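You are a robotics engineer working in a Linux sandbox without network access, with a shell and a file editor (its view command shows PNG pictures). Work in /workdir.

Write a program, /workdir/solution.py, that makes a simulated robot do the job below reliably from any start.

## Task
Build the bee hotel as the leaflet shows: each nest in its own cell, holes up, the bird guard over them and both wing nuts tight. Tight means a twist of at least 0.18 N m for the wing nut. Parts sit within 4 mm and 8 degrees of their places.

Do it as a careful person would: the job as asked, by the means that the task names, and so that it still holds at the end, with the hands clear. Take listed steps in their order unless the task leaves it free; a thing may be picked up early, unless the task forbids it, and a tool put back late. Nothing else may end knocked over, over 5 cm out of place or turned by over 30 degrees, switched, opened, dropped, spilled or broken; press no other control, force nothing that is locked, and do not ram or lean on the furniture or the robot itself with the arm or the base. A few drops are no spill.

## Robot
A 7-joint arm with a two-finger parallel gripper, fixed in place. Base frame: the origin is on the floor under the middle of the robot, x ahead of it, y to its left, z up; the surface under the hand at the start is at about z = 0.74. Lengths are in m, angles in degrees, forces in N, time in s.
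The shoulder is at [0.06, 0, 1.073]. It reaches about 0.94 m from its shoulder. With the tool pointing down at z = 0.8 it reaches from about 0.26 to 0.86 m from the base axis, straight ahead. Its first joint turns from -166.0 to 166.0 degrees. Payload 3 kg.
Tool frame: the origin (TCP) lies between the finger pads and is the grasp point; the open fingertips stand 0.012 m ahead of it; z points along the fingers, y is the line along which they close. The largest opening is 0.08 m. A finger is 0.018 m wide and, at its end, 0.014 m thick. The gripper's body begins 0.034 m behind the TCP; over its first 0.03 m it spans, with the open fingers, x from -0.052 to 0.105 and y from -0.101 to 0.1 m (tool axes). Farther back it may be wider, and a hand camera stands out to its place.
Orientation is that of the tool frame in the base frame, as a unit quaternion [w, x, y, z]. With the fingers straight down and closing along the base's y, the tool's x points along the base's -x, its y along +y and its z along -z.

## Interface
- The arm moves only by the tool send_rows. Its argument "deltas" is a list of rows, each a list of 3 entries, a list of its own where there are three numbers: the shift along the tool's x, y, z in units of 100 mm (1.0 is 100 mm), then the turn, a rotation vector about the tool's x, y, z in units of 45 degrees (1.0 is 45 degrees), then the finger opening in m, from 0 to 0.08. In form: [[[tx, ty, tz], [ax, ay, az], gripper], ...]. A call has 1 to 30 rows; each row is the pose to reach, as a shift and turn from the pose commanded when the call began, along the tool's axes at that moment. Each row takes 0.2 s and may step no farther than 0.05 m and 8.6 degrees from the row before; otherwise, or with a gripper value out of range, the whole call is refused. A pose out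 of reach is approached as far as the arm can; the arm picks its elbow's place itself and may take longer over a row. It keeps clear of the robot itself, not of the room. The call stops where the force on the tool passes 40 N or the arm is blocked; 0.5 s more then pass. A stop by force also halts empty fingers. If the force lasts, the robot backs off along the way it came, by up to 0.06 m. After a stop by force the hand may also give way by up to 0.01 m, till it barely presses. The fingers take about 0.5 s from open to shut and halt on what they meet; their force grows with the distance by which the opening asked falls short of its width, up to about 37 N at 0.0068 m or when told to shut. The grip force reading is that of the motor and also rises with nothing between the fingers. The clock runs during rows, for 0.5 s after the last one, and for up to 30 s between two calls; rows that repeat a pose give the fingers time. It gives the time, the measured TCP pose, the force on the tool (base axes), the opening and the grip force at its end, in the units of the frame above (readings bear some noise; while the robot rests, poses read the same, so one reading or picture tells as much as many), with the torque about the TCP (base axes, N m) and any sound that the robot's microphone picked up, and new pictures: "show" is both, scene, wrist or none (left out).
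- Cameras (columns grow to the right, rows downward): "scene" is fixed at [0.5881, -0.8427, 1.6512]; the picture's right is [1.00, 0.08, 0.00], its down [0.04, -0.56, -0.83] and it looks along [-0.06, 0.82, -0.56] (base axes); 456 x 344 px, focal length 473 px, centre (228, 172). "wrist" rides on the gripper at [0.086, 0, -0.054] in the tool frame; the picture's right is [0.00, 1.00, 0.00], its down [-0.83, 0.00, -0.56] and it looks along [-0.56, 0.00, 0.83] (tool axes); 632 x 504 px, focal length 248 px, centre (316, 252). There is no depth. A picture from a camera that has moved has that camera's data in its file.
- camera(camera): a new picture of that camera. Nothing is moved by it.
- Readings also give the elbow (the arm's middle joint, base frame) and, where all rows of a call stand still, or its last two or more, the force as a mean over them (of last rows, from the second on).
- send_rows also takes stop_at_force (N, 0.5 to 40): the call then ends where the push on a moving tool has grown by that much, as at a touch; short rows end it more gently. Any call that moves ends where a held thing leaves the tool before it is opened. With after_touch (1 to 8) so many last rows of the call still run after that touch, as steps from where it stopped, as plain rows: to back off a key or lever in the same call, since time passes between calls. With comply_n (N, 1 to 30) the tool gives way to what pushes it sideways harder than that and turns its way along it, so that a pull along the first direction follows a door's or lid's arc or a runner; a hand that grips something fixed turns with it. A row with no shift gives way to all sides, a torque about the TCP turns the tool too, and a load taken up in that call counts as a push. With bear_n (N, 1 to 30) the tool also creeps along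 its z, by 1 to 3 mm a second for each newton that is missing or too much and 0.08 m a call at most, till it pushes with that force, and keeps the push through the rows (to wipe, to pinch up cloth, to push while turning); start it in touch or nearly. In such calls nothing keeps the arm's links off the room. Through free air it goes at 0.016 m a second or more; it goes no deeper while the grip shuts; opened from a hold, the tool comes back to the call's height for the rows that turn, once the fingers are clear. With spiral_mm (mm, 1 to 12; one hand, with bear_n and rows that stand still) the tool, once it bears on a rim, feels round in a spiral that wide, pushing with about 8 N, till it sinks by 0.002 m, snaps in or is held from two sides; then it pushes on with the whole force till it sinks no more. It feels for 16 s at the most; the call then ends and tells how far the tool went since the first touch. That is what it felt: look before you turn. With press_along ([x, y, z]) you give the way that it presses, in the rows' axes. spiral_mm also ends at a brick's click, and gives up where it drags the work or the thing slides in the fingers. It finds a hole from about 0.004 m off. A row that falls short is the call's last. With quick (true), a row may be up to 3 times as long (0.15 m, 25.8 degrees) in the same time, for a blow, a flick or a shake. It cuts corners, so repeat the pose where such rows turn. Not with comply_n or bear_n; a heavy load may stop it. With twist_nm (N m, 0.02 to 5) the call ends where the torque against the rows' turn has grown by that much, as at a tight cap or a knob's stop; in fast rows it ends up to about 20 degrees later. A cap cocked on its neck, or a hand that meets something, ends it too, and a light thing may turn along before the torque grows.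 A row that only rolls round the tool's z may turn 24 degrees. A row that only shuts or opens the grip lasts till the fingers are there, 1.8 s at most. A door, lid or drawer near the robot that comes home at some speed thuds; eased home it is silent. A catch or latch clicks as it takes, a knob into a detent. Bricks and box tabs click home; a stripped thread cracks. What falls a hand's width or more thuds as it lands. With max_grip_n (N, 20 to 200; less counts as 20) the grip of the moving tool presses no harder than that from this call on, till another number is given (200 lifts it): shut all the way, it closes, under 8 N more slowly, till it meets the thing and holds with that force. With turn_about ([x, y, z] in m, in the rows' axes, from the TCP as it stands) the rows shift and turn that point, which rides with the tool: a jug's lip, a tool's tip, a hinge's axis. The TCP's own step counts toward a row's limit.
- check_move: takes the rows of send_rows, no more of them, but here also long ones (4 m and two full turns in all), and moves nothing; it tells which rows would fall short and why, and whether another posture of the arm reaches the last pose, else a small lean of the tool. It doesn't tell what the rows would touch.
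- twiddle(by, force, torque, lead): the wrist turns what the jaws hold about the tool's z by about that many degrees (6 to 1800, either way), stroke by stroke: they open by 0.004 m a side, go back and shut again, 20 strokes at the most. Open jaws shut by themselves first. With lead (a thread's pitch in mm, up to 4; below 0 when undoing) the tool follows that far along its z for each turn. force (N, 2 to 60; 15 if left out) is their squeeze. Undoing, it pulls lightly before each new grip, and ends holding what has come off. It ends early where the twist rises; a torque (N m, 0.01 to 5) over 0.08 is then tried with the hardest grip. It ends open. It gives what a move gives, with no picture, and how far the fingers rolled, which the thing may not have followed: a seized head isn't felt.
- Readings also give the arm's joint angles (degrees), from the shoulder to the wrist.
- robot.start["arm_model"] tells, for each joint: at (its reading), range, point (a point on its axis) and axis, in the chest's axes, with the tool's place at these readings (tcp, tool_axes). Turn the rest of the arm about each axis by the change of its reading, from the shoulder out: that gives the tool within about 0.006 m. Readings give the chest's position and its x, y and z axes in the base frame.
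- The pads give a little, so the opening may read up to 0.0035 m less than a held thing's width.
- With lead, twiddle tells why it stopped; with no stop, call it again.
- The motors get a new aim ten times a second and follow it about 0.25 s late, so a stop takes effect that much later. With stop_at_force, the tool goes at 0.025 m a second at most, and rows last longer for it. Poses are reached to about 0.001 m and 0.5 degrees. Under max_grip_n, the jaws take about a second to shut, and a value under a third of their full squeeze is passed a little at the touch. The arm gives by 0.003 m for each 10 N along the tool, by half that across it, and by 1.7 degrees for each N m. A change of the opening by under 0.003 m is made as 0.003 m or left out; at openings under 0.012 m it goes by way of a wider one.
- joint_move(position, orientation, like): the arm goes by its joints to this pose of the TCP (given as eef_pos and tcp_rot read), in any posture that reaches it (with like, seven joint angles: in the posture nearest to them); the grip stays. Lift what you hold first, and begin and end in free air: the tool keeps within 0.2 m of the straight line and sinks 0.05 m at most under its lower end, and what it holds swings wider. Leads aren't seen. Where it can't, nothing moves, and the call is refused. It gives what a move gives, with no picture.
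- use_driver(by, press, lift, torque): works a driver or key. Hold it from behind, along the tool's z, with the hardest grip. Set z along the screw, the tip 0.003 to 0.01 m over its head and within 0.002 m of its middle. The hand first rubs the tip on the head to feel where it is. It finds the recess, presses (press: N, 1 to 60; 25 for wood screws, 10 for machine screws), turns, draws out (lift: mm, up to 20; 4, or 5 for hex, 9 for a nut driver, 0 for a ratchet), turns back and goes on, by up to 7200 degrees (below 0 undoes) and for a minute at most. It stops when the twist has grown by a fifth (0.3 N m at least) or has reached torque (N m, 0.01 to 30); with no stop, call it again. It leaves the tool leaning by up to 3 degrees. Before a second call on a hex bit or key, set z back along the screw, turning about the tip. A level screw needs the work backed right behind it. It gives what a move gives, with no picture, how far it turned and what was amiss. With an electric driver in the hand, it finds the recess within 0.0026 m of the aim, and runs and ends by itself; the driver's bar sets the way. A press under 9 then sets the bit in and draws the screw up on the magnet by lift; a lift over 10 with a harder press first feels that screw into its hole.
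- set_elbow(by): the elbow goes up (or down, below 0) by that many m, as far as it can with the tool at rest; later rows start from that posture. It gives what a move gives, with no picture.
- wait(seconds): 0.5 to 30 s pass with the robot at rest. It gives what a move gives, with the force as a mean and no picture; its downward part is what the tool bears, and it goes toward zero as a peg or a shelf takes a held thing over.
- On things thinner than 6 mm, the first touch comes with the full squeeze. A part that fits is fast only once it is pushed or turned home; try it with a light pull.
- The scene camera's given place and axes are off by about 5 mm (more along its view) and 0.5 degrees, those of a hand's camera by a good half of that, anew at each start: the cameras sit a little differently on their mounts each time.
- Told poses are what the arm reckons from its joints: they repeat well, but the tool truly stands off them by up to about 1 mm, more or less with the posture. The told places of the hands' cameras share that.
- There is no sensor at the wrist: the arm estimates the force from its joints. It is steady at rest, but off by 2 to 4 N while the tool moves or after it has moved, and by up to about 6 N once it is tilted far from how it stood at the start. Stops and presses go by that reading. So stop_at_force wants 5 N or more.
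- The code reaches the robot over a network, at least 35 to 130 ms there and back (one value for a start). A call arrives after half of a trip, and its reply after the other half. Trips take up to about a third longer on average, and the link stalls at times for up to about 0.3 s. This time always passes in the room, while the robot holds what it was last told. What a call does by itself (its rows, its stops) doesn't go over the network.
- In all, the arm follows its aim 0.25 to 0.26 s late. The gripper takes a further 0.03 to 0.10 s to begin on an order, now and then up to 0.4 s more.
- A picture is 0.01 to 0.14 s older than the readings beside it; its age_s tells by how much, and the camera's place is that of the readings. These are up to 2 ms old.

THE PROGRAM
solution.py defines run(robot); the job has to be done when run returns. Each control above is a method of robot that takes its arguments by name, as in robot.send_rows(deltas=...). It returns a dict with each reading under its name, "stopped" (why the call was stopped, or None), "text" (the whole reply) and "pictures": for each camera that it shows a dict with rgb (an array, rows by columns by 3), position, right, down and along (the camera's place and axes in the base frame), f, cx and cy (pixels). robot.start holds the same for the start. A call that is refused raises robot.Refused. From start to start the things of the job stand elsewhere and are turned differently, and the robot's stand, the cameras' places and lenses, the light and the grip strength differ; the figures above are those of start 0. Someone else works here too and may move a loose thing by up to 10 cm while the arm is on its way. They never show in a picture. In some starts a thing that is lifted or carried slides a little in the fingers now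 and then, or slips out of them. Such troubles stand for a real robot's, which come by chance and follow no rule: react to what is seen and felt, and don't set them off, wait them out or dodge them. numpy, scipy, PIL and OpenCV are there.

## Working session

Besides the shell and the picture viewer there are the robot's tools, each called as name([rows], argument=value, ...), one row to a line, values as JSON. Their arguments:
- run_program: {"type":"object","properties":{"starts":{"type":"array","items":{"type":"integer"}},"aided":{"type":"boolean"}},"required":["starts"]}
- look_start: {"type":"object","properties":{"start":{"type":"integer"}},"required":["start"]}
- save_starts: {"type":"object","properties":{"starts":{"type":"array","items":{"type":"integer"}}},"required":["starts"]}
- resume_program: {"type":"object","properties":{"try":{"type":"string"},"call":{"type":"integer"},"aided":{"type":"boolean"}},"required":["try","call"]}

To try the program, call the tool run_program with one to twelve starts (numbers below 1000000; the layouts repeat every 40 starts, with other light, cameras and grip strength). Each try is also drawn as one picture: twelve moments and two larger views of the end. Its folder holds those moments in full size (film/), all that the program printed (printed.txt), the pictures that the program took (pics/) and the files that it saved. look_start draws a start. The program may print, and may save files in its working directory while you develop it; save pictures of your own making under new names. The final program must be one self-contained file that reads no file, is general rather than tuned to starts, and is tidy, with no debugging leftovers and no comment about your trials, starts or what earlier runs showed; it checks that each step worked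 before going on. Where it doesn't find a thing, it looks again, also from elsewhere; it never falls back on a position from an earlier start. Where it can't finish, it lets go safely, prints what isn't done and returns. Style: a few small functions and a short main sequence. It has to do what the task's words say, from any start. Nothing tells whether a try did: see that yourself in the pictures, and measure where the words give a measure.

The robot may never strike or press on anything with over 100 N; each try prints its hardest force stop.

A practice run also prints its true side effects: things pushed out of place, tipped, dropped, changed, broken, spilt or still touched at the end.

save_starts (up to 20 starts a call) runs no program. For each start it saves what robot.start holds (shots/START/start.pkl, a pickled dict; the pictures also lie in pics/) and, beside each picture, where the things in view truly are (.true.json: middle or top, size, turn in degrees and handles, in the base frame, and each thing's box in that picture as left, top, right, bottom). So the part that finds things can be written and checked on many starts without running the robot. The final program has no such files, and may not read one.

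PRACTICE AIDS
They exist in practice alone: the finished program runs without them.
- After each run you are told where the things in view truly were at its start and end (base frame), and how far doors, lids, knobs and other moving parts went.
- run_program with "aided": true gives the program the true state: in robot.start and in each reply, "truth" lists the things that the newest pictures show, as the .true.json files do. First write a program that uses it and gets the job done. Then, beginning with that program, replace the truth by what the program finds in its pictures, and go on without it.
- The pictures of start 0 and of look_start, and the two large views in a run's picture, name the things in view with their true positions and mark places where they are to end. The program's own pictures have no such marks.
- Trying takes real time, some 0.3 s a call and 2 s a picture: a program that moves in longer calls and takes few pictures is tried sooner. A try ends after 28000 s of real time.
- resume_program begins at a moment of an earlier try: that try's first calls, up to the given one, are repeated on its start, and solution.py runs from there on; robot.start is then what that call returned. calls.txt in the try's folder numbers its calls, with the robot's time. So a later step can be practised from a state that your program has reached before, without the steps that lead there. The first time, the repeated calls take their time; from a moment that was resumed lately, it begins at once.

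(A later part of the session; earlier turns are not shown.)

View /workdir/view/a.png

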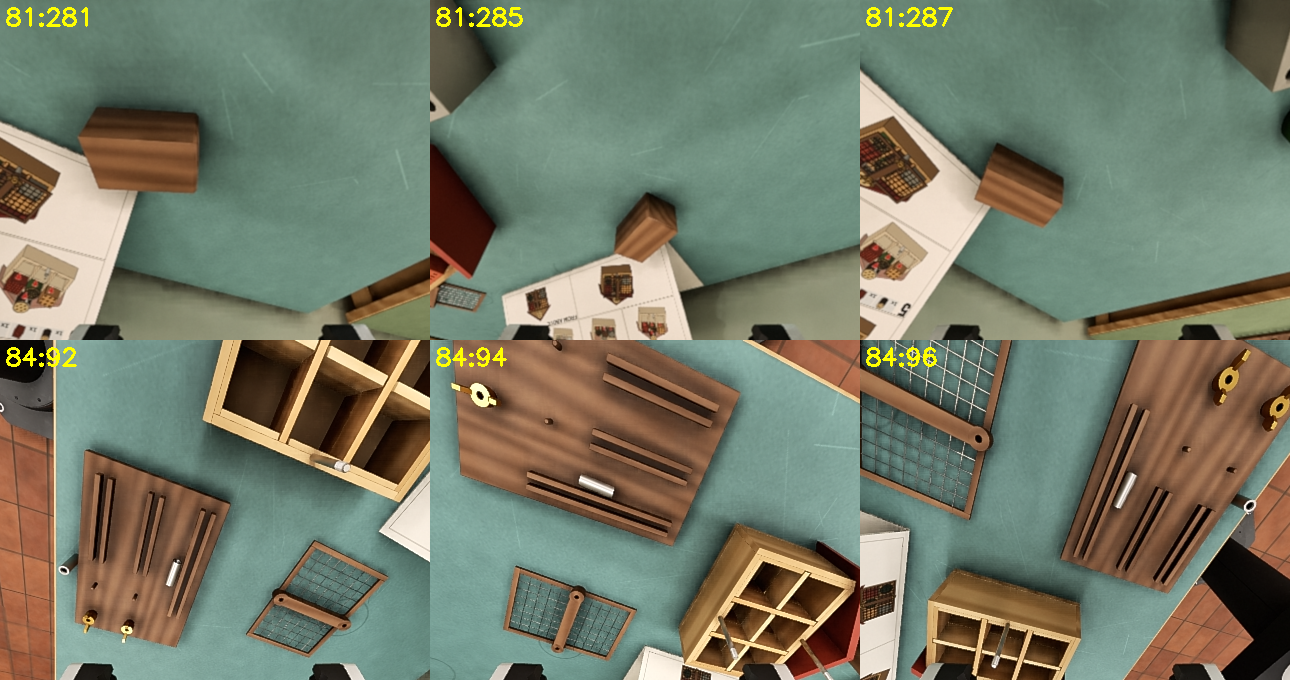

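```bash
cd /workdir && cat src/a_geometry.py src/b_arm.py src/c_shapes.py
```

```text
"""Builds the bee hotel of the leaflet with a wrist camera and edge models of its parts.

Lengths are in mm and angles in degrees; poses are 4 x 4 matrices.
"""
from contextlib import suppress
from dataclasses import dataclass
from functools import cached_property, lru_cache
from itertools import product

import cv2
import numpy as np
from scipy.spatial.distance import cdist
from scipy.spatial.transform import Rotation

TABLE = 740.0
UP = np.array([0.0, 0.0, 1.0])


# ---------------------------------------------------------------- geometry

def frame(axes=np.eye(3), origin=(0, 0, 0)):
    pose = np.eye(4)
    pose[:3, :3], pose[:3, 3] = axes, origin
    return pose


def shift(x=0.0, y=0.0, z=0.0):
    return frame(origin=(x, y, z))


def turn(x=0.0, y=0.0, z=0.0):
    return frame(cv2.Rodrigues(np.radians([x, y, z]))[0])


def nudge(six):
    return shift(*six[:3]) @ turn(*six[3:])


def inverse(pose):
    return frame(pose[:3, :3].T, -pose[:3, :3].T @ pose[:3, 3])


def apply(pose, points):
    return np.asarray(points, float) @ pose[:3, :3].T + pose[:3, 3]


def six_of(pose):
    return np.r_[pose[:3, 3], Rotation.from_matrix(pose[:3, :3]).as_rotvec(degrees=True)]


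def norm(vectors):
    return np.linalg.norm(vectors, axis=-1)


def unit(vectors):
    return vectors / (norm(vectors)[..., None] + 1e-12)


def cross(a, b):
    return np.array([a[1] * b[2] - a[2] * b[1], a[2] * b[0] - a[0] * b[2], a[0] * b[1] - a[1] * b[0]])


def bearing(vector):
    return np.degrees(np.arctan2(vector[1], vector[0]))


def heading(degrees):
    return np.array([np.cos(np.radians(degrees)), np.sin(np.radians(degrees)), 0.0])


def wrap(degrees, low=-180.0):
    return (degrees - low) % 360 + low


def angle_between(a, b):
    return np.degrees(np.arccos(min(1.0, max(-1.0, a @ b))))


def angle_about(axis, start, end):
    return np.degrees(np.arctan2(cross(start, end) @ axis, start @ end))


def spot(pose):
    return pose[:3, 3]


def apart(a, b):
    """The level distance between two poses."""
    return norm(a[:2, 3] - b[:2, 3])


def standing(x, y, z, yaw):
    return shift(x, y, z) @ turn(z=yaw)


def pointing(yaw, pitch=0.0):
    """The hand's axes: fingers down, the camera behind them, and raised by the pitch."""
    return turn(z=yaw) @ turn(y=180) @ turn(y=pitch)


# ---------------------------------------------------------------- the arm

SHOULDER = np.array([60.0, 0.0, 1073.0])
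UPPER_ARM, FOREARM = 326.6, 392.8
CAMERA = frame([[0, -0.8266, -0.5629], [1, 0, 0], [0, -0.5629, 0.8266]], (86, 0, -54))
OPEN = 80.0


class Trouble(Exception):
    """A step did not go as planned."""


def posture(hand):
    """The joint angles for a pose of the hand, and the places of knuckle, wrist and elbow."""
    fingers = hand[:3, 2]
    knuckle = spot(hand) - 207 * fingers - SHOULDER
    fore = unit(knuckle * [1, 1, 0])
    for _ in range(6):
        across = unit(fore - (fore @ fingers) * fingers)
        wrist = knuckle - 88 * across
        out, rise = unit(wrist * [1, 1, 0]), np.arcsin(wrist[2] / norm(wrist))
        span = np.clip(norm(wrist), 150, UPPER_ARM + FOREARM - 0.5)
        upper = rise + np.arccos((UPPER_ARM**2 + span**2 - FOREARM**2) / (2 * UPPER_ARM * span))
        lower = rise - np.arccos((FOREARM**2 + span**2 - UPPER_ARM**2) / (2 * FOREARM * span)) - 0.211
        fore = out * np.cos(lower) + [0, 0, np.sin(lower)]
    joints = [bearing(out), 75.4 - np.degrees(upper), 0.0, np.degrees(upper - lower) + 14.6,
              angle_about(fore, cross(UP, out), unit(cross(fore, fingers))),
              angle_between(fore, fingers), wrap(angle_about(fingers, -across, hand[:3, 0]), -225)]
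    elbow = UPPER_ARM * (out * np.cos(upper) + UP * np.sin(upper))
    return np.array(joints), np.array([knuckle, wrist, elbow]) + SHOULDER


def strain(hand):
    """How far a pose lies outside the arm's comfortable range; below 0 it lies inside."""
    joints, links = posture(hand)
    span = norm(links[1] - SHOULDER)
    return max(span - 711, 255 - span, joints[1] - 92, abs(joints[4]) - 120,
               7 - joints[5], joints[5] - 165, joints[6] - 100, -190 - joints[6], abs(polar(hand)[5] - 45) - 150)


def lean(hand):
    return angle_between(hand[:3, 2], -UP)


def polar(hand):
    """Radius, azimuth and height of the hand about the shoulder, its two leans and its spin."""
    reach = spot(hand) - SHOULDER
    local = turn(z=-bearing(reach)) @ hand
    leans = unit(cross(local[:3, 2], UP)) * lean(hand)
    spin = wrap(bearing(-(turn(*-leans) @ local)[:3, 0]), -135)
    return np.array([norm(reach[:2]), bearing(reach), hand[2, 3], *leans[:2], spin])


def from_polar(radius, azimuth, height, lean_x, lean_y, spin):
    return standing(*SHOULDER[:2], height, azimuth) @ shift(radius) @ turn(lean_x, lean_y) @ pointing(spin)


def route(start, goal, stride=40.0):
    """Poses that swing round the shoulder to the goal and keep the wrist within its range."""
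    a, b = polar(start), polar(goal)
    change = b - a
    way = norm([change[0], np.radians(change[1]) * max(a[0], b[0]), change[2]])
    swing = abs(change[1] + change[5]) + norm(change[3:5]) + abs(change[1]) * max(norm(a[3:5]), norm(b[3:5])) / 57
    count = int(max(way / stride, swing / 8, -change[2] / 14)) + 1
    return [from_polar(*(a + change * (k + 1) / count)) for k in range(count)]


def camera_pose(picture):
    axes = Rotation.from_matrix(np.c_[picture["right"], picture["down"], picture["along"]])
    return frame(axes.as_matrix(), 1000 * np.asarray(picture["position"]))


class Arm:
    """Sends rows and keeps track of the hand's pose, its opening and its camera's mount."""

    def __init__(self, robot):
        self.robot, self.mount, self.aim = robot, CAMERA, OPEN
        self.note(robot.start)
        told = camera_pose(robot.start["pictures"]["wrist"]) @ inverse(CAMERA)
        self.bias = shift(*(spot(self.pose) - spot(told)))

    def note(self, reply, goal=None):
        axes = Rotation.from_quat(np.roll(reply["tcp_rot"], -1)).as_matrix()
        self.reply, self.gap = reply, 1000 * reply["opening"]
        arrived = goal is not None and not reply["stopped"] and "out of reach" not in reply["text"]
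        self.pose = goal if arrived else frame(axes, 1000 * np.asarray(reply["eef_pos"]))
        return arrived

    def send(self, poses, **options):
        """Runs through the poses; tells whether the last one was reached."""
        for first in range(0, len(poses), 22):
            batch = poses[first:first + 22]
            steps = [six_of(inverse(self.pose) @ pose) for pose in batch]
            rows = [[list(step[:3] / 100), list(step[3:] / 45), self.aim / 1000] for step in steps]
            if not self.note(self.robot.send_rows(deltas=rows, **options), batch[-1]):
                if "left the tool" in self.reply["text"]:
                    raise Trouble("a part slipped out of the fingers")
                return False
        return True

    def go(self, *goals):
        """Moves through free air and comes to rest."""
        poses = [self.pose]
        for goal in goals:
            if abs(goal - poses[-1]).max() > 1e-3:
                poses += route(poses[-1], goal) + [goal]
        if not self.send(poses[1:] + poses[-1:]):
            raise Trouble(f"the arm did not arrive ({self.reply['stopped'] or 'out of reach'})")

    def unwind(self, goal):
        """Goes to a pose by the joints, into the posture that the routes are planned for."""
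        quaternion = np.roll(Rotation.from_matrix(goal[:3, :3]).as_quat(), 1)
        self.note(self.robot.joint_move(position=list(spot(goal) / 1000), orientation=list(quaternion), like=list(posture(goal)[0])))

    def feel(self, goal, force=8.0, stride=5.0):
        """Moves slowly; tells whether the goal was reached without a touch."""
        return self.send(route(self.pose, goal, stride), stop_at_force=force)

    def roll(self, degrees, sink=0.0, stride=12.0, **options):
        """Turns about the fingers' axis; tells whether the whole turn was made."""
        shares = np.linspace(0, 1, 2 + int(abs(degrees) / stride))
        return self.send([self.pose @ nudge(share * np.array([0, 0, sink, 0, 0, degrees])) for share in (*shares[1:], 1)], **options)

    def twist_at_rest(self):
        self.note(self.robot.wait(seconds=0.6), self.pose)
        return self.reply["wrist_torque"][2]

    def grip(self, opening):
        self.aim = min(opening, OPEN)
        self.send([self.pose] * 2)

    def look(self):
        picture = self.robot.camera(camera="wrist")["pictures"]["wrist"]
        self.pose = self.bias @ camera_pose(picture) @ inverse(CAMERA)
        return View(picture, self)


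# ---------------------------------------------------------------- shapes

def circle(x, y, radius, count=16):
    return np.array([[x, y] + radius * heading(a)[:2] for a in np.arange(count) * 360 / count])


def rectangle(x0, x1, y0, y1):
    return np.array([(x0, y0), (x1, y0), (x1, y1), (x0, y1)], float)


def beads(a, b, step, least=2):
    count = max(least, int(norm(np.subtract(b, a)) / step))
    return np.add(a, np.outer((np.arange(count) + 0.5) / count, np.subtract(b, a)))


class Shape:
    """A thing in its own frame: convex bodies, points on its skin, its edges, and the
    edges of its flanks, which show only from about its y axis."""

    def __init__(self, step=5.0, least=2):
        self.step, self.least, self.firsts, self.corners, self.rods, self.bores = step, least, [], [], [], []
        self.planes, self.edges, self.skin = np.zeros((0, 4)), np.zeros((0, 6)), np.zeros((0, 3))
        self.flanks, self.opaque = self.edges, slice(None)

    def stroke(self, a, b):
        points = beads(a, b, self.step, self.least)
        return np.c_[points, np.tile(unit(np.subtract(b, a)), (len(points), 1))]

    def line(self, *corners):
        self.edges = np.vstack([self.edges, *(self.stroke(a, b) for a, b in zip(corners, corners[1:]))])

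    def loop(self, outline, z):
        self.line(*[(x, y, z) for x, y in [*outline, outline[0]]])

    def ring(self, x, y, z, radius):
        out = circle(0, 0, 1, max(8, int(6.3 * radius / self.step)))
        rim = np.c_[[x, y] + radius * out, np.full(len(out), z), -out[:, 1], out[:, 0], np.zeros(len(out))]
        self.edges = np.vstack([self.edges, rim])

    def bore(self, x, y, z, radius):
        self.bores.append((x, y, z, radius))
        self.ring(x, y, z, radius)

    def prism(self, outline, low, high, lined=False):
        outline = np.array(outline, float)
        sides = np.roll(outline, -1, 0) - outline
        normals = unit(sides[:, ::-1] * [1, -1])
        normals *= np.sign(normals[0] @ (outline[0] - outline.mean(0)))
        walls = np.c_[normals, np.zeros(len(sides)), -(normals * outline).sum(1)]
        self.firsts.append(len(self.planes))
        self.corners.append(np.array([(x, y, z) for x, y in outline for z in (low, high)]))
        self.planes = np.vstack([self.planes, walls, (0, 0, 1, -high), (0, 0, -1, low)])
        rim = np.vstack([outline, *(beads(a, a + side, 5, 0) for a, side in zip(outline, sides))])
        layers = [np.c_[rim, np.full(len(rim), z)] for z in np.linspace(high, low, 2 + int((high - low) / 12))]
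        grid = np.mgrid[rim[:, 0].min():rim[:, 0].max():8, rim[:, 1].min():rim[:, 1].max():8].reshape(2, -1).T
        lid = grid[(grid @ normals.T + walls[:, 3]).max(1) < -2]
        self.skin = np.vstack([self.skin, *layers, np.c_[lid, np.full(len(lid), high)]])
        if lined:
            self.loop(outline, low)
            self.loop(outline, high)
            for x, y in outline if high - low > 10 else []:
                self.line((x, y, low), (x, y, high))
        return self

    def box(self, x0, x1, y0, y1, low, high, lined=False):
        return self.prism(rectangle(x0, x1, y0, y1), low, high, lined)

    def rod(self, x, y, radius, low, high):
        self.rods.append((x, y, radius, low, high))
        return self.prism(circle(x, y, radius), low, high)

    def turned(self, pose):
        self.planes, self.skin = self.planes @ inverse(pose), apply(pose, self.skin)
        self.edges = np.hstack([apply(pose, self.edges[:, :3]), apply(pose, self.edges[:, 3:])])
        self.corners = [apply(pose, corners) for corners in self.corners]
        return self

    @cached_property
    def middle(self):
        return (self.skin.min(0) + self.skin.max(0)) / 2

    def gaps(self, points):
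        """How far each point lies outside the shape; below 0 it lies inside."""
        heights = self.planes[:, :3] @ points.T + self.planes[:, 3:]
        return np.min([body.max(0) for body in np.split(heights, self.firsts[1:])], 0)

    def hides(self, points, eye, margin):
        """Which points are out of the eye's sight behind the shape, swollen by the margin."""
        heights = self.planes[:, :3] @ points.T + self.planes[:, 3:] - margin
        slopes = self.planes[:, :3] @ (eye - points).T + 1e-9
        enter = np.maximum.reduceat(np.where(slopes < 0, -heights / slopes, 0), self.firsts)
        leave = np.minimum.reduceat(np.where(slopes > 0, -heights / slopes, 1), self.firsts)
        return (np.maximum(enter, 0) < np.minimum(leave, 1))[self.opaque].any(0)

    def contour(self, eye):
        """Points and directions of the edges that face the eye."""
        edges = [self.edges, self.flanks] if abs(unit(eye)[1]) > 0.6 else [self.edges]
        for x, y, radius, low, high in self.rods:
            sight = eye[:2] - (x, y)
            for side in (-1, 1) if norm(sight) > radius else ():
                graze = bearing(sight) + side * np.degrees(np.arccos(radius / norm(sight)))
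                foot = (x, y, 0) + radius * heading(graze)
                edges.append(self.stroke(foot + low * UP, foot + high * UP))
        edges = np.vstack(edges)
        return edges[~self.hides(edges[:, :3], eye, -0.15)]


def fingers_shape(opening):
    fingers = Shape().box(-21, 21, -102, 102, -60, -34)
    for side in (-1, 1):
        fingers.box(-9, 9, side * opening / 2, side * (opening / 2 + 14), -10, 12)
        fingers.box(-10.5, 10.5, side * (opening / 2 + 6), side * (opening / 2 + 27), -34, -10)
    return fingers


@lru_cache(None)
def hand_shape(opening):
    hand = fingers_shape(opening).box(-32, 32, -102, 102, -110, -60).box(-50, 50, -50, 50, -270, -105)
    return hand.box(-53, 0, -17, 17, -82, -43).box(0, 75, -7, 7, -100, -62).box(70, 108, -13, 13, -85, -46)


def case_shape():
    case = Shape().box(-96, 96, -67, 59, 0, 12)
    case.line((-96, 57, 82), (-96, -67, 82), (96, -67, 82), (96, 57, 82))
    case.line((-96, 45, 0), (-96, -67, 0), (96, -67, 0), (96, 45, 0))
    case.line((-84, 67, 82), (84, 67, 82))
    for s in (-1, 1):
        case.box(s * 89, s * 96, -67, 59, 0, 82).box(-89, 89, s * 60, s * 67, 0, 82).rod(0, s * 61, 2.8, 82, 147)
        case.ring(0, s * 61, 149, 2.1)
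        case.line((s * 96, -67, 0), (s * 96, -67, 82))
        case.prism([(0, 137.8), (s * 110, 60.9), (s * 110, 49.3), (0, 125.8)], 0, 94)
        case.line((0, 137.8, 94), (s * 110, 60.9, 94), (s * 110, 49.3, 94), (0, 125.8, 94))
        case.line((0, 137.8, 0), (s * 110, 60.9, 0), (s * 110, 60.9, 94))
        case.box(-25.7, 25.7, s * 55, s * 60, 12, 82).line((-24, s * 55, 82), (24, s * 55, 82))
        for t in (-1, 1):
            case.box(s * 84, s * 89, t * 3.3, t * 60, 12, 82).box(s * 32.3, s * 84, t * 55, t * 60, 12, 82)
            case.line((s * 84, t * 5, 82), (s * 84, t * 55, 82), (s * 34, t * 55, 82))
    return case


def divider_shape(length, slots, low, high):
    divider = Shape(5, 6).box(-length / 2, length / 2, -3, 3, *((0, low) if low else (high, 70)))
    ends = [-length / 2, *(slot + side * 3.4 for slot in slots for side in (-1, 1)), length / 2]
    for x0, x1 in zip(ends[::2], ends[1::2]):
        divider.box(x0, x1, -3, 3, low, high)
        divider.loop(rectangle(x0 + 2 * (x0 > ends[0]), x1 - 2 * (x1 < ends[-1]), -3, 3), 70 if low else 0)
    divider.loop(rectangle(ends[0], ends[-1], -3, 3), 0 if low else 70)
    for x, y in product(ends, (-3, 3)):
        divider.line(*[(x, y, z) for z in ((0, 70) if abs(x) == length / 2 else (low, high))])
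    return divider


def block_shape(rows, pitch, radius):
    block = Shape(3).box(-25, 25, -25, 25, 0, 90, lined=True)
    for x, y in product((np.arange(rows) - (rows - 1) / 2) * pitch, repeat=2):
        block.bore(x, y, 90, radius)
    return block


def round_shape(radius, height, rings, bores=(), step=3):
    shape = Shape(step).rod(0, 0, radius, 0, height)
    for z, r in rings:
        shape.ring(0, 0, z, r)
    for x, y, r in bores:
        shape.bore(x, y, height, r)
    return shape


def log_shape():
    log = round_shape(25, 90, [(0, 25), (90, 23.3)], [(0, 0, 2.6)])
    log.bores += [(x, y, 90, 2.6) for x, y in circle(0, 0, 13.5, 6)]
    return log


def spacer_shape():
    spacer = Shape(1.5).rod(0, 0, 6.5, 1.3, 36.7)
    for z, sunk in ((0, 1.3), (38, 36.7)):
        spacer.ring(0, 0, z, 6.5)
        spacer.ring(0, 0, z, 4.45)
        spacer.bore(0, 0, sunk, 3.25)
    return spacer


def guard_shape():
    guard = Shape(4).box(-9, 9, -61, 61, 0, 15.7)
    for s in (-1, 1):
        guard.box(s * 88, s * 96, -67, 67, 0, 4.5).box(-96, 96, s * 59, s * 67, 0, 4.5).rod(0, s * 61, 11, 4.5, 15.7)
        guard.ring(0, s * 61, 15.7, 11)
        guard.bore(0, s * 61, 15.7, 3.3)
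        guard.line((s * 9, -54, 15.7), (s * 9, 54, 15.7))
        for x, y in ((96, 67), (88, 59)):
            guard.line((s * 12, -y, 4.5), (s * x, -y, 4.5), (s * x, y, 4.5), (s * 12, y, 4.5))
    guard.opaque = slice(len(guard.firsts))
    return guard.box(-88, 88, -59, 59, 2, 3.5)


def nut_shape():
    wing = np.array([(7, 3), (15, 5.5), (19.8, 16), (18, 22), (11.7, 21.5), (6.7, 12.5)])
    nut = Shape(2).prism(wing, -1.8, 1.8, lined=True).prism(wing * (-1, 1), -1.8, 1.8, lined=True).turned(turn(x=90))
    nut.flanks, nut.edges = nut.edges, nut.edges[:0]
    nut.rod(0, 0, 8.5, 0, 12.3).bore(0, 0, 12.3, 3)
    for s, z in ((-1, 0), (1, 12.3)):
        nut.ring(0, 0, z, 8.5)
        nut.loop(rectangle(s * 12, s * 18.5, -2, 2), 22)
    return nut


def board_shape():
    board = Shape(6).box(-100, 160, -146, 23, 0, 15, lined=True)
    for x, y, half in ((0, 0, 83), (-28, -62, 54), (-28, -120, 54)):
        for side in (-1, 1):
            board.box(x - half, x + half, y + side * 3.3, y + side * 10, 15, 27.5)
            board.line((x - half, y + side * 10, 27.5), (x + half, y + side * 10, 27.5))
    return board.box(68, 72, -64, -60, 15, 27).box(68, 72, -122, -118, 15, 27)


def leaflet_shape():
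    leaflet = Shape(12).box(-214, 214, 0, 306, -4, 0)
    leaflet.loop(rectangle(-214, 214, 0, 306), 0)
    return leaflet.turned(turn(x=60)).box(-214, 214, 7, 50, 0, 10).box(-190, 190, 80, 190, 20, 120)
```

```bash
cd /workdir && cat src/d_vision.py src/e_parts.py src/f_search.py
```

```text
# ---------------------------------------------------------------- seeing

def sample(image, pixels):
    """The image's values at a grid of (column, row) places."""
    return cv2.remap(image, np.asarray(pixels, np.float32), None, cv2.INTER_LINEAR)


class View:
    """A wrist picture with its edge slopes and its colours relative to the table's."""

    def __init__(self, picture, arm):
        self.arm, self.hand, self.fingers = arm, arm.pose, fingers_shape(arm.gap)
        self.focal, self.centre = picture["f"], np.array([picture["cx"], picture["cy"]]) - 0.5
        self.image = cv2.GaussianBlur(np.asarray(picture["rgb"], np.float32), None, 0.6)
        self.slopes = [cv2.Scharr(self.image, -1, *order) / 32 for order in ((1, 0), (0, 1))]

    @property
    def camera(self):
        return self.hand @ self.arm.mount

    def pixels(self, seen):
        return seen[..., :2] / np.maximum(seen[..., 2:], 1) * self.focal + self.centre

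    @cached_property
    def tint(self):
        """Log brightness, redness and blueness of each pixel, all 0 on the bare table."""
        red, green, blue = np.moveaxis(self.image, 2, 0)
        teal = (green > 1.13 * red) & (blue > 0.95 * red) & (green > 0.92 * blue) & (green > 50)
        table = np.median(self.image[teal], 0) if teal.mean() > 0.01 else np.array([100, 135, 125])
        return np.float32(np.log((self.image + 8) / (table + 8)) @ [[1 / 3, 1, 0], [1 / 3, -1, -1], [1 / 3, 0, 1]])

    @cached_property
    def steepness(self):
        """A weight for each pixel ahead of the fingers that is 1 where it looks straight down."""
        rows, columns = np.indices(self.image.shape[:2])
        rays = unit(np.dstack([columns - self.centre[0], rows - self.centre[1], np.full(rows.shape, self.focal)]))
        return np.float32(np.maximum(-rays @ self.camera[2, :3], 0) ** 8 * (rows < 318))

    def sight_of(self, point):
        return sample(self.steepness, [[self.pixels(apply(inverse(self.camera), point))]])[0, 0]

    @cached_property
    def ridges(self):
        """For eight directions, how much each pixel looks like an edge across that direction."""
        across, down = self.slopes
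        xx, xy, yy = (np.einsum("ijk,ijk->ij", a, b) for a, b in ((across, across), (across, down), (down, down)))
        strength, angle = np.sqrt(xx + yy), np.arctan2(2 * xy, xx - yy)
        strength /= strength + 12
        ridges = [strength * np.maximum(np.cos(angle - k * np.pi / 4), 0) ** 2 for k in range(8)]
        return np.stack([cv2.GaussianBlur(cv2.dilate(ridge, np.ones((2, 2))), None, 0.8) for ridge in ridges])

    def shows(self, points, others):
        """Which points lie in the picture and are hidden neither by the fingers nor by other things."""
        pixels, eye = self.pixels(apply(inverse(self.camera), points)), spot(self.camera)
        keep = (pixels > 4).all(1) & (pixels < (627, 460)).all(1)
        for blocker, place, margin in [(self.fingers, self.hand, 1.0), *((t.shape, t.pose, -0.5) for t in others)]:
            keep[keep] = ~blocker.hides(apply(inverse(place), points[keep]), apply(inverse(place), eye), margin)
        return keep

    def trace(self, shape, pose, pivot, others):
        """A shape's visible edge points: their pixels, their normals, and how fast the pixels move
        with a nudge of the shape about the pivot and with a nudge of the camera."""
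        eye, to_camera = spot(self.camera), inverse(self.camera)
        edges = shape.contour(apply(inverse(pose), eye))
        points, tangents = apply(pose, edges[:, :3]), edges[:, 3:] @ (to_camera @ pose)[:3, :3].T
        keep = self.shows(points, others)
        seen, arms = apply(to_camera, points[keep]), apply(inverse(pivot), points[keep])
        lens = np.zeros((len(seen), 2, 3))
        lens[:, [0, 1], [0, 1]], lens[:, :, 2] = 1, -seen[:, :2] / seen[:, 2:]
        lens *= self.focal / seen[:, 2, None, None]
        normals = unit(np.einsum("nij,nj->ni", lens, tangents[keep]))[:, ::-1] * [1, -1]
        shifts = lens @ (to_camera @ pivot)[:3, :3]
        turns, swings = np.radians(np.cross(arms[:, None], shifts)), np.radians(np.cross(seen[:, None], lens))
        return self.pixels(seen), normals, np.dstack([shifts, turns, -lens, -swings])

    def offsets(self, pixels, normals, reach):
        """How far along each normal the nearest strong edge lies, and how strong it is."""
        steps = np.arange(-reach - 0.5, reach + 0.6, 0.5)
        across, down = (sample(slope, pixels[:, None] + steps[:, None] * normals[:, None]) for slope in self.slopes)
        slopes = norm(across * normals[:, 0, None, None] + down * normals[:, 1, None, None])
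        before, here, after = slopes[:, :-2], slopes[:, 1:-1], slopes[:, 2:]
        peaks = here * (here >= before) * (here > after)
        best = np.arange(len(pixels)), (peaks * np.exp(-(steps[1:-1] / reach) ** 2)).argmax(1)
        bend = np.minimum(before[best] - 2 * here[best] + after[best], -1e-6)
        return steps[1:-1][best[1]] + np.clip(0.25 * (before[best] - after[best]) / bend, -0.5, 0.5), peaks[best]


def direction_of(normals):
    """Which of the eight ridge directions each normal has."""
    return np.rint(np.arctan2(normals[..., 1], normals[..., 0]) * 8 / np.pi).astype(int) % 8


def coarse_step(traces, slack):
    """The nudge within the slack that lays the most edge points on edges of their direction."""
    dice, best = np.random.default_rng(0), np.zeros(6)
    for spread in (1.0, 0.4, 0.15):
        tries = np.vstack([best, best + dice.uniform(-spread, spread, (int(300 + 1500 * spread), 6)) * slack])
        scores = []
        for view, pixels, normals, rates in traces:
            some = dice.permutation(len(pixels))[:400 // len(traces)]
            places = np.rint(pixels[some, :, None] + rates[some, :, :6] @ tries.T).astype(int)
            scores.append(view.ridges[direction_of(normals[some, None]), places[:, 1].clip(0, 503), places[:, 0].clip(0, 631)])
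        best = tries[np.argmax(np.vstack(scores).mean(0) - 0.01 * ((tries / slack) ** 2).sum(1))]
    return best


def fine_step(traces, reach, slack, moved):
    """The robust least-squares nudge onto the nearest edges, and the share of points that it lays on one."""
    rows = np.vstack([np.einsum("ni,nij->nj", normals, rates) for _, _, normals, rates in traces]) * slack
    misses, strengths = np.hstack([view.offsets(pixels, normals, reach) for view, pixels, normals, _ in traces])
    step = np.zeros(12)
    for _ in range(6):
        weights = np.clip(strengths / 12 - 0.15, 0, 1) / (1 + ((misses - rows @ step) / (0.3 * reach)) ** 2)
        step = np.linalg.solve(rows.T * weights @ rows + np.eye(12), rows.T @ (weights * misses) - moved / slack)
    return step * slack, ((abs(misses - rows @ step) < 0.8) & (strengths > 4)).mean()


def fit(shape, pose, views, slack, others=(), pivot=None):
    """Lays a shape's edges on those in the views. The slack bounds its nudge about the pivot, and that
    of the camera's mount if it has twelve numbers. Gives the pose and the share of edges that were met."""
    pivot = standing(*apply(pose, shape.middle), bearing(pose[:3, 0])) if pivot is None else pivot
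    reaches = (2.5, 1.5, 1.5) if len(slack) == 6 else (5, 4, 3, 2, 1.5, 1.5)
    slack, moved, share = np.r_[slack, np.zeros(12 - len(slack))] + 1e-6, np.zeros(12), 0.0
    start = inverse(pivot) @ pose
    for reach in (None, *reaches):
        traces = [(view, *view.trace(shape, pose, pivot, others)) for view in views]
        traces = [trace for trace in traces if len(trace[1]) > 11]
        if not traces:
            return pose, 0.0
        if reach:
            step, share = fine_step(traces, reach, slack, moved)
        else:
            step = np.r_[coarse_step(traces, slack[:6]), np.zeros(6)]
        moved += step
        pose = pivot @ nudge(moved[:6]) @ start
        views[0].arm.mount = views[0].arm.mount @ nudge(step[6:])
    return pose, share


def tightest_fit(shape, pose, views, slacks, others, pivot=None):
    """The fit with the first slack, unless a wider one meets clearly more edges."""
    best, merit = pose, 0.0
    for rank, slack in enumerate(slacks):
        if merit < 0.9 - 0.1 * rank:
            fitted, share = fit(shape, pose, views, slack, others, pivot)
            if share - 0.1 * rank > merit:
                best, merit = fitted, share - 0.1 * rank
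    return best, merit


# ---------------------------------------------------------------- the parts

@dataclass
class Rest:
    """A way to lie: the pose on a support, the height and tints of the face seen from above, the turn
    after which that face looks the same, the heights of likely supports, turns that the face can't tell,
    and how much its brightness varies."""
    attitude: np.ndarray
    face: float
    tint: tuple
    period: float
    levels: tuple = (0,)
    unseen_turns: tuple = (0,)
    shading: float = 0.28


@dataclass(eq=False)
class Kind:
    """A sort of thing."""
    name: str
    shape: Shape
    rests: list
    grasps: tuple = ()                  # poses of the hand on it, each with its width between the fingers
    twins: tuple = ()                   # its poses that count as one
    slack: tuple = (6, 6, 0, 0, 0, 4)   # how far it may be off an upright sighting
    upsets: tuple = ()                  # the same after a fall
    perches: tuple = ()                 # attitudes that it passes through to be stood up
    slants: tuple = ()                  # attitudes from which it settles upright
    spare_grasps: tuple = ()            # for want of better ones
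    drop: int = 33                      # how far above its place it may be let go
    least_share: float = 0.42           # of its edges that has to show where it is expected
    most_tilt: int = 180                # in which it is sought after a fall
    most_slope: float = 0.3             # of the line along which the fingers close on it


@dataclass(eq=False)
class Thing:
    """A thing that was seen, its pose in the case once it is built in, and the hand's poses in tries to pick it."""
    kind: Kind
    pose: np.ndarray
    seat: np.ndarray = None
    lost: bool = False
    tries: tuple = ()

    @property
    def shape(self):
        return self.kind.shape

    @property
    def skin(self):
        return apply(self.pose, self.shape.skin)

    @property
    def middle(self):
        return apply(self.pose, self.shape.middle)

    @property
    def fallen(self):
        return bool(self.pose[2, 2] < 0.97)


def upright(*details, **more):
    return Rest(np.eye(4), *details, **more)


def lying(radius, face, tint, *details, **more):
    return Rest(shift(z=radius) @ turn(x=90), face, tint, 180, *details, **more)


def flipped(height):
    return shift(z=height) @ turn(x=180)


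def spins(step):
    return [turn(z=yaw) for yaw in range(0, 360, step)]


def grasps(width, places, pitches=(0,), yaw=0):
    return [(shift(*place) @ pointing(yaw, pitch), width) for place, pitch in product(places, pitches)]


def nest(name, shape, rests, step):
    by_top = grasps(50, [(0, 0, 85)], (0, -15, 15, -30, 30, -38, 38, -45, 45))
    by_side = grasps(50, [(0, 0, z) for z in (45, 20, 70)], (90, 75, 105))
    ways = [(end @ grasp, width) for end in (np.eye(4), flipped(90)) for grasp, width in by_top + by_side]
    return Kind(name, shape, rests, ways, spins(step))


def block(name, rows, pitch, radius, tint):
    side = np.add(tint, (-0.15, 0.05, -0.05))
    kind = nest(name, block_shape(rows, pitch, radius), [upright(90, tint, 90), lying(25, 50, side, (0,), (0, 180))], 90)
    kind.spare_grasps = grasps(50, [(22, 0, z) for z in (45, 20, 70)], (90, 70, 110))
    for s in (-1, 1):
        kind.spare_grasps += grasps(50, [(s * 17, 0, 83)], (s * 38, s * 45)) + grasps(70, [(s * 3, s * 3, 83)], (s * 38, s * 45), 45)
    return kind


def divider(name, shape, tint, offset):
    end = shape.skin[:, 0].max()
    rests = [upright(70, tint, 180, (0, 15)), lying(3, 6, tint, (0, 20), (0, 180))]
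    by_top = grasps(6, [(-offset, 0, 63), (offset, 0, 63)], (0, -15, 15))
    by_corner = grasps(6, [(end - 10, 0, 60)], (37, 45, 53)) + grasps(6, [(10 - end, 0, 60)], (-37, -45, -53))
    by_edges = [(shift(x, 8, 35) @ turn(x=-90) @ pointing(yaw, pitch), 70)
                for x, yaw, pitch in product(np.linspace(12 - end, end - 12, 4), (0, 180), (0, 37, 45, 52))]
    return Kind(name, shape, rests, by_top + by_corner + by_edges, spins(180),
                upsets=[(16, 6, 3, 12, 3, 4)], perches=[shift(z=end) @ turn(y=90)], drop=7)


STEEL = (0.43, 0.29, 0.02)
BRASS = ((0.02, 0.43, -0.66), (0.33, 0.3, -0.38), (0.46, 0.25, -0.08))
CASE = Kind("case", case_shape(), [upright(94, (-0.23, 0.97, -0.17), 360)], slack=(8, 8, 6, 0, 0, 4))
LEAFLET = Kind("leaflet", leaflet_shape(), [upright(10, (0.5, 0.3, 0.0), 180, (0,), (0, 180))], slack=(25, 25, 0, 0, 0, 4))
BOARD = Kind("divider board", board_shape(), [upright(15, (-0.5, 0.58, -0.25), 180, (0,), (0, 180))])
LONG = divider("long divider", divider_shape(176, (-29, 29), 35, 70), (0.46, 0.34, -0.16), 43)
SHORT = divider("short divider", divider_shape(118.5, (0,), 0, 35), (0.38, 0.43, -0.27), 16)
SPACER = Kind("spacer", spacer_shape(), [upright(38, STEEL, 1, (0, 4, 15)), lying(6.5, 8, STEEL, (0, 4, 15))],
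              grasps(13, [(0, 0, 34)], (0, -15, 15, -30, 30)) + grasps(13, [(0, 0, 29)], (-90, -75, -60, -45, 45, 60, 75, 90))
              + [(shift(z=19) @ turn(x=90) @ pointing(0), 38)],
              spins(15) + [flipped(38) @ spin for spin in spins(15)], (6, 6, 2, 0, 0, 4), least_share=0.28)
GREY = block("grey nest block", 2, 32, 3.8, (0.29, 0.31, -0.03))
PALE = block("pale nest block", 3, 16.5, 3.5, (0.34, 0.44, -0.29))
BROWN = block("brown nest block", 4, 12, 2.3, (-0.13, 0.56, -0.27))
RED = block("red nest block", 5, 9, 2.3, (-0.14, 0.94, -0.31))
LOG = nest("nest log", log_shape(), [upright(90, (0.46, 0.36, -0.16), 60), lying(25, 32, (-0.88, 0.55, -0.23), (0,), (0, 180), 0.4)], 15)
LOG.grasps += grasps(50, [(0, 0, 95)], (0, -15, 15))
REED = nest("reed bundle", round_shape(25, 75, [(0, 25), (75, 25), (85, 24.2)]).rod(0, 0, 24.2, 75, 85).prism(circle(0, 0, 14), 85, 90),
            [upright(86, (-0.05, 0.44, -0.42), 1, shading=0.7), lying(25, 32, (-0.18, 0.0, -0.55), (0,), (0, 180))], 15)
NESTS = (GREY, PALE, BROWN, RED, LOG, REED)
GUARD = Kind("bird guard", guard_shape(), [upright(5.7, (-0.19, 0.59, -0.27), 180, levels) for levels in ((0,), (10, 25, 60, 95, 125))],
             grasps(18, [(0, y, 18) for y in (0, -25, 25)], (0, -15, 15, -30, 30), 90), spins(180), most_tilt=55, most_slope=0.75)
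NUT = Kind("wing nut", nut_shape(), [upright(12.3, BRASS, 1, (0, 15, 21), range(0, 180, 30)), lying(8.5, 10, BRASS, (0, 4, 15), (0, 180)),
                                     Rest(shift(z=13.8) @ turn(x=123), 9, BRASS, 180, (0, 4, 15), (0, 180))],
           grasps(17, [(0, 0, 15.5)]), spins(180), (6, 6, 0, 0, 0, 15),
           slants=[shift(z=4.3) @ turn(x=x) for x in (-30, 30)], least_share=0.55, most_slope=0.15)
NUT.grasps += grasps(39, [(0, 0, 15)], (75, 90, 105, 120), 90)
NUT.grasps += [(shift(z=7.5) @ turn(x=90) @ pointing(yaw, pitch), 17) for yaw, pitch in product((0, 180), (-18, 0, 18))]


# ---------------------------------------------------------------- finding

def likeness(view, rest, known):
    """Per pixel: how like the face's tint it is, and its weight, which is nil on taller known things."""
    weight = view.steepness.copy()
    for thing in known:
        for corners in (apply(thing.pose, corners) for corners in thing.shape.corners):
            if corners[:, 2].max() > TABLE + rest.levels[-1] + rest.face + 3:
                hull = cv2.convexHull(np.int32(view.pixels(apply(inverse(view.camera), corners)).clip(-9999, 9999)))
                cv2.fillConvexPoly(weight, hull, 0)
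                cv2.polylines(weight, [hull], True, 0, 5)
    spread = np.float32([rest.shading, 0.14, 0.13])
    unlike = np.min([(((view.tint - tint) / spread) ** 2).sum(2) for tint in np.atleast_2d(np.float32(rest.tint))], 0)
    return np.dstack([np.exp(-unlike / 2) * weight, weight])


def ground_map(views, layers, height, centre, cells, grain):
    """The weighted mean of the views' layers on a level plane."""
    x, y = centre[:2] - grain * cells
    plane = np.array([[grain, 0, x], [0, grain, y], [0, 0, height], [0, 0, 1]])
    total = 0
    for view, layer in zip(views, layers):
        lens = np.array([[view.focal, 0, view.centre[0]], [0, view.focal, view.centre[1]], [0, 0, 1]])
        total += cv2.warpPerspective(layer, lens @ inverse(view.camera)[:3] @ plane, (2 * cells + 1,) * 2,
                                     flags=cv2.WARP_INVERSE_MAP | cv2.INTER_LINEAR)
    return total[..., 0] / (total[..., 1] + 1e-3)


def stencil(shape, rest, centre, cells, grain):
    """Weights that compare a thing's face with its holes and its surroundings."""
    plane = np.mgrid[-cells:cells + 1, -cells:cells + 1][::-1].reshape(2, -1).T * grain + centre[:2]
    points = apply(inverse(rest.attitude), np.c_[plane, np.full(len(plane), rest.face - 1.5)])
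    gaps, holes = shape.gaps(points), np.zeros(len(points), bool)
    for x, y, z, radius in shape.bores:
        holes |= (norm(points[:, :2] - (x, y)) < radius - 0.4) & (abs(z - rest.face) < 2)
    parts = [(gaps < 0) & ~holes, (gaps > 0.5) & (gaps < 3 * grain), holes]
    face, *rims = [part / part.sum() for part in parts if part.any()]
    return np.float32(face - np.mean(rims, 0)).reshape(2 * cells + 1, -1)


def sightings(shape, rest, views, known, centre, radius):
    """Likely poses of a shape that lies in the given way, with the contrast of its face at each."""
    skin = apply(rest.attitude, shape.skin)
    face = skin[abs(skin[:, 2] - rest.face) < 7] * [1, 1, 0]
    centred = (face.min(0) + face.max(0)) / 2
    size = norm(face - centred).max()
    grain = max(1.5, size / 55)
    half, cells = int(size / grain) + 4, int((radius + size) / grain)
    weights, layers = stencil(shape, rest, centred, half, grain), [likeness(view, rest, known) for view in views]
    for level in rest.levels:
        ground = ground_map(views, layers, TABLE + level + rest.face, centre, cells, grain)
        best, best_yaw = np.zeros_like(ground), np.zeros_like(ground)
        for yaw in np.arange(0, rest.period, max(4, 250 / size)):
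            turned = cv2.warpAffine(weights, cv2.getRotationMatrix2D((half, half), -yaw, 1), weights.shape)
            contrast = cv2.filter2D(ground, -1, turned)
            best_yaw[contrast > best] = yaw
            best = np.maximum(best, contrast)
        for _ in range(6):
            _, contrast, _, (column, row) = cv2.minMaxLoc(best)
            cv2.circle(best, (column, row), int(np.clip(size, 15, 30) / grain), 0, -1)
            x, y = centre[:2] + grain * (np.array([column, row]) - cells)
            if contrast > 0.12:
                for yaw in best_yaw[row, column] + np.array(rest.unseen_turns):
                    yield standing(x, y, TABLE + level, yaw) @ shift(*-centred) @ rest.attitude, contrast


def strange_ridges(view, known):
    """A view's ridges without those of the known things, once widened and once sharp."""
    ridges = view.ridges.copy()
    for thing in known:
        pixels, normals, _ = view.trace(thing.shape, thing.pose, thing.pose, [other for other in known if other is not thing])
        for (pixel, normal), beside in product(zip(pixels, normals), (-1, 0, 1)):
            along = 4 * normal[::-1] * [1, -1]
            cv2.line(ridges[(round(bearing(normal) / 22.5) + beside) % 8], np.int32(pixel - along), np.int32(pixel + along), 0, 4)
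    ridges = [np.maximum(ridge - cv2.blur(ridge, (21, 21)), 0) for ridge in ridges]
    return [np.stack([cv2.GaussianBlur(cv2.dilate(ridge, np.ones((size, size))), None, size / 2) for ridge in ridges])
            for size in (5, 1)]


def novelty(shape, pose, views, known):
    """The share of a shape's edge points that lie on ridges which the known things don't account for."""
    strengths = []
    for view in views:
        pixels, normals, _ = view.trace(shape, pose, pose, known)
        columns, rows = np.rint(pixels).astype(int).T
        strengths.append(strange_ridges(view, known)[1][direction_of(normals), rows, columns])
    return (np.concatenate(strengths) > 0.05).mean()


def ridge_scores(edges, places, turns, views, ridges):
    """For many poses at once, how well the edge points lie on ridges of their direction."""
    total, axes = 0, np.float32(turns.as_matrix())
    for view, ridge in zip(views, ridges):
        to_camera = np.float32(inverse(view.camera))
        local = np.swapaxes(to_camera[:3, :3] @ axes, 1, 2)
        seen, tangents = edges[:, :3] @ local + np.float32(apply(to_camera, places))[:, None], edges[:, 3:] @ local
        pixels, along = view.pixels(seen).astype(int), tangents - seen * tangents[..., 2:] / seen[..., 2:]
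        way = (direction_of(along) + 4) % 8
        total += np.sqrt(ridge[way, pixels[..., 1].clip(0, 503), pixels[..., 0].clip(0, 631)].mean(1))
    return total


def tumbles(kind, views, known, centre, batch=8000):
    """Likely poses of a thing that came to rest near a place in any attitude, by a narrowing random search.
    A guess is a turn, a level place and the height of the thing's lowest point over the table."""
    dice, shape, count = np.random.default_rng(0), kind.shape, 50 * batch
    edges = np.float32(dice.permutation(shape.contour(np.array([1000, 1100, 1000])))[:60] - np.r_[shape.middle, 0, 0, 0])
    corners = np.vstack(shape.corners) - shape.middle
    wide, sharp = zip(*(strange_ridges(view, known) for view in views))

    def middles(places, turns):
        return np.c_[places[:, :2], TABLE + places[:, 2].clip(0) - (turns.as_matrix()[:, 2] @ corners.T).min(1)]

    def rate(places, turns, ridges):
        return ridge_scores(edges, middles(places, turns), turns, views, ridges) * (norm(places[:, :2] - centre[:2]) < 210)

    tilts = np.degrees(np.arccos(dice.uniform(np.cos(np.radians(kind.most_tilt)), 1, count)))
    turns = Rotation.from_euler("zxz", np.c_[dice.uniform(0, 360, count), tilts, dice.uniform(0, 360, count)], degrees=True)
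    places = np.c_[dice.normal(centre[:2], max(60, 0.75 * norm(corners).max()), (count, 2)), dice.uniform(-80, 130, count).clip(0)]
    scores = [rate(places[k:k + batch], turns[k:k + batch], wide) for k in range(0, count, batch)]
    keep = np.argsort(-np.concatenate(scores))[:batch // 3]
    for spread in np.geomspace(10, 1.5, 15):
        parents = np.repeat(keep, 2 * batch // len(keep))
        steps = dice.normal(0, spread, (len(parents), 6)) * (dice.random((len(parents), 6)) < 0.5)
        steps[::len(parents) // len(keep)] = 0
        places, turns = places[parents] + steps[:, :3], turns[parents] * Rotation.from_rotvec(steps[:, 3:], degrees=True)
        scores = rate(places, turns, wide if spread > 4 else sharp).reshape(len(keep), -1)
        heirs = np.arange(len(keep)) * scores.shape[1] + scores.argmax(1)
        keep = heirs[np.argsort(-scores.max(1))[:int(0.72 * len(keep))]]
    return [frame(axes, middle) @ end @ shift(*-shape.middle) for end in (np.eye(4), turn(x=180))
            for axes, middle in zip(turns[keep].as_matrix(), middles(places[keep], turns[keep]))]


def overlaps(shape, pose, known):
    core = apply(pose, np.vstack([(corners + corners.mean(0)) / 2 for corners in shape.corners]))
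    return any((thing.shape.gaps(apply(inverse(thing.pose), core)) < 0).mean() > 0.15 for thing in known)


def table_outline(views, centre):
    bare = Rest(np.eye(4), 0, (0, 0, 0), 1)
    ground = ground_map(views, [likeness(view, bare, []) for view in views], TABLE, centre, 200, 4)
    outlines, _ = cv2.findContours(np.uint8(ground > 0.4), cv2.RETR_EXTERNAL, cv2.CHAIN_APPROX_SIMPLE)
    return np.float32(centre[:2] + 4 * (cv2.convexHull(max(outlines, key=cv2.contourArea))[:, 0] - 200))


def inside(outline, point):
    return cv2.pointPolygonTest(outline, (float(point[0]), float(point[1])), True)


def find(kind, views, known, table, centre, radius, riders=()):
    """The most convincing thing of a kind, besides the known ones, that the views show near a place.
    The riders are the parts that are built into it."""
    best, found = 0.1, None
    for rest in kind.rests:
        for pose, contrast in sightings(kind.shape, rest, views, known, centre, radius):
            if inside(table, spot(pose)) < -40 or (kind is LEAFLET and apply(inverse(pose), SHOULDER)[1] > 0):
                continue
            nearest = sorted(views, key=lambda view: -view.sight_of(spot(pose)))[:8 if kind is LEAFLET else 3]
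            slacks = [kind.slack, *kind.upsets] if rest is kind.rests[0] or kind is SPACER else [(10, 10, 0, 0, 0, 6), (8, 8, 10, 12, 12, 5)]
            others = [*known, *(Thing(part.kind, pose @ part.seat) for part in riders)]
            pose, share = tightest_fit(kind.shape, pose, nearest, slacks, others)
            LOGF.append((kind.name, rest is kind.rests[0], pose, contrast, share, overlaps(kind.shape, pose, known)))
            if share > 0.48 and contrast * share**2 > best and not overlaps(kind.shape, pose, known):
                best, found = contrast * share**2, Thing(kind, pose)
        if best > 0.25:
            break
        best = max(best, 0.13 * (kind not in (SPACER, NUT)))
    for pose in tumbles(kind, views, known, centre) if best < 0.25 and radius < 300 and kind.grasps else []:
        pose, share = fit(kind.shape, pose, views, (6, 6, 6, 5, 5, 5), known)
        LOGF.append((kind.name, None, pose, 0.5, share, overlaps(kind.shape, pose, known)))
        if share > 0.66 and 0.5 * share**2 > best and Obstacles(known).room(kind.shape, pose) > -5:
            if not overlaps(kind.shape, pose, known) and novelty(kind.shape, pose, views, known) > 0.7:
                best, found = 0.5 * share**2, Thing(kind, pose)
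    return found

LOGF = []
```

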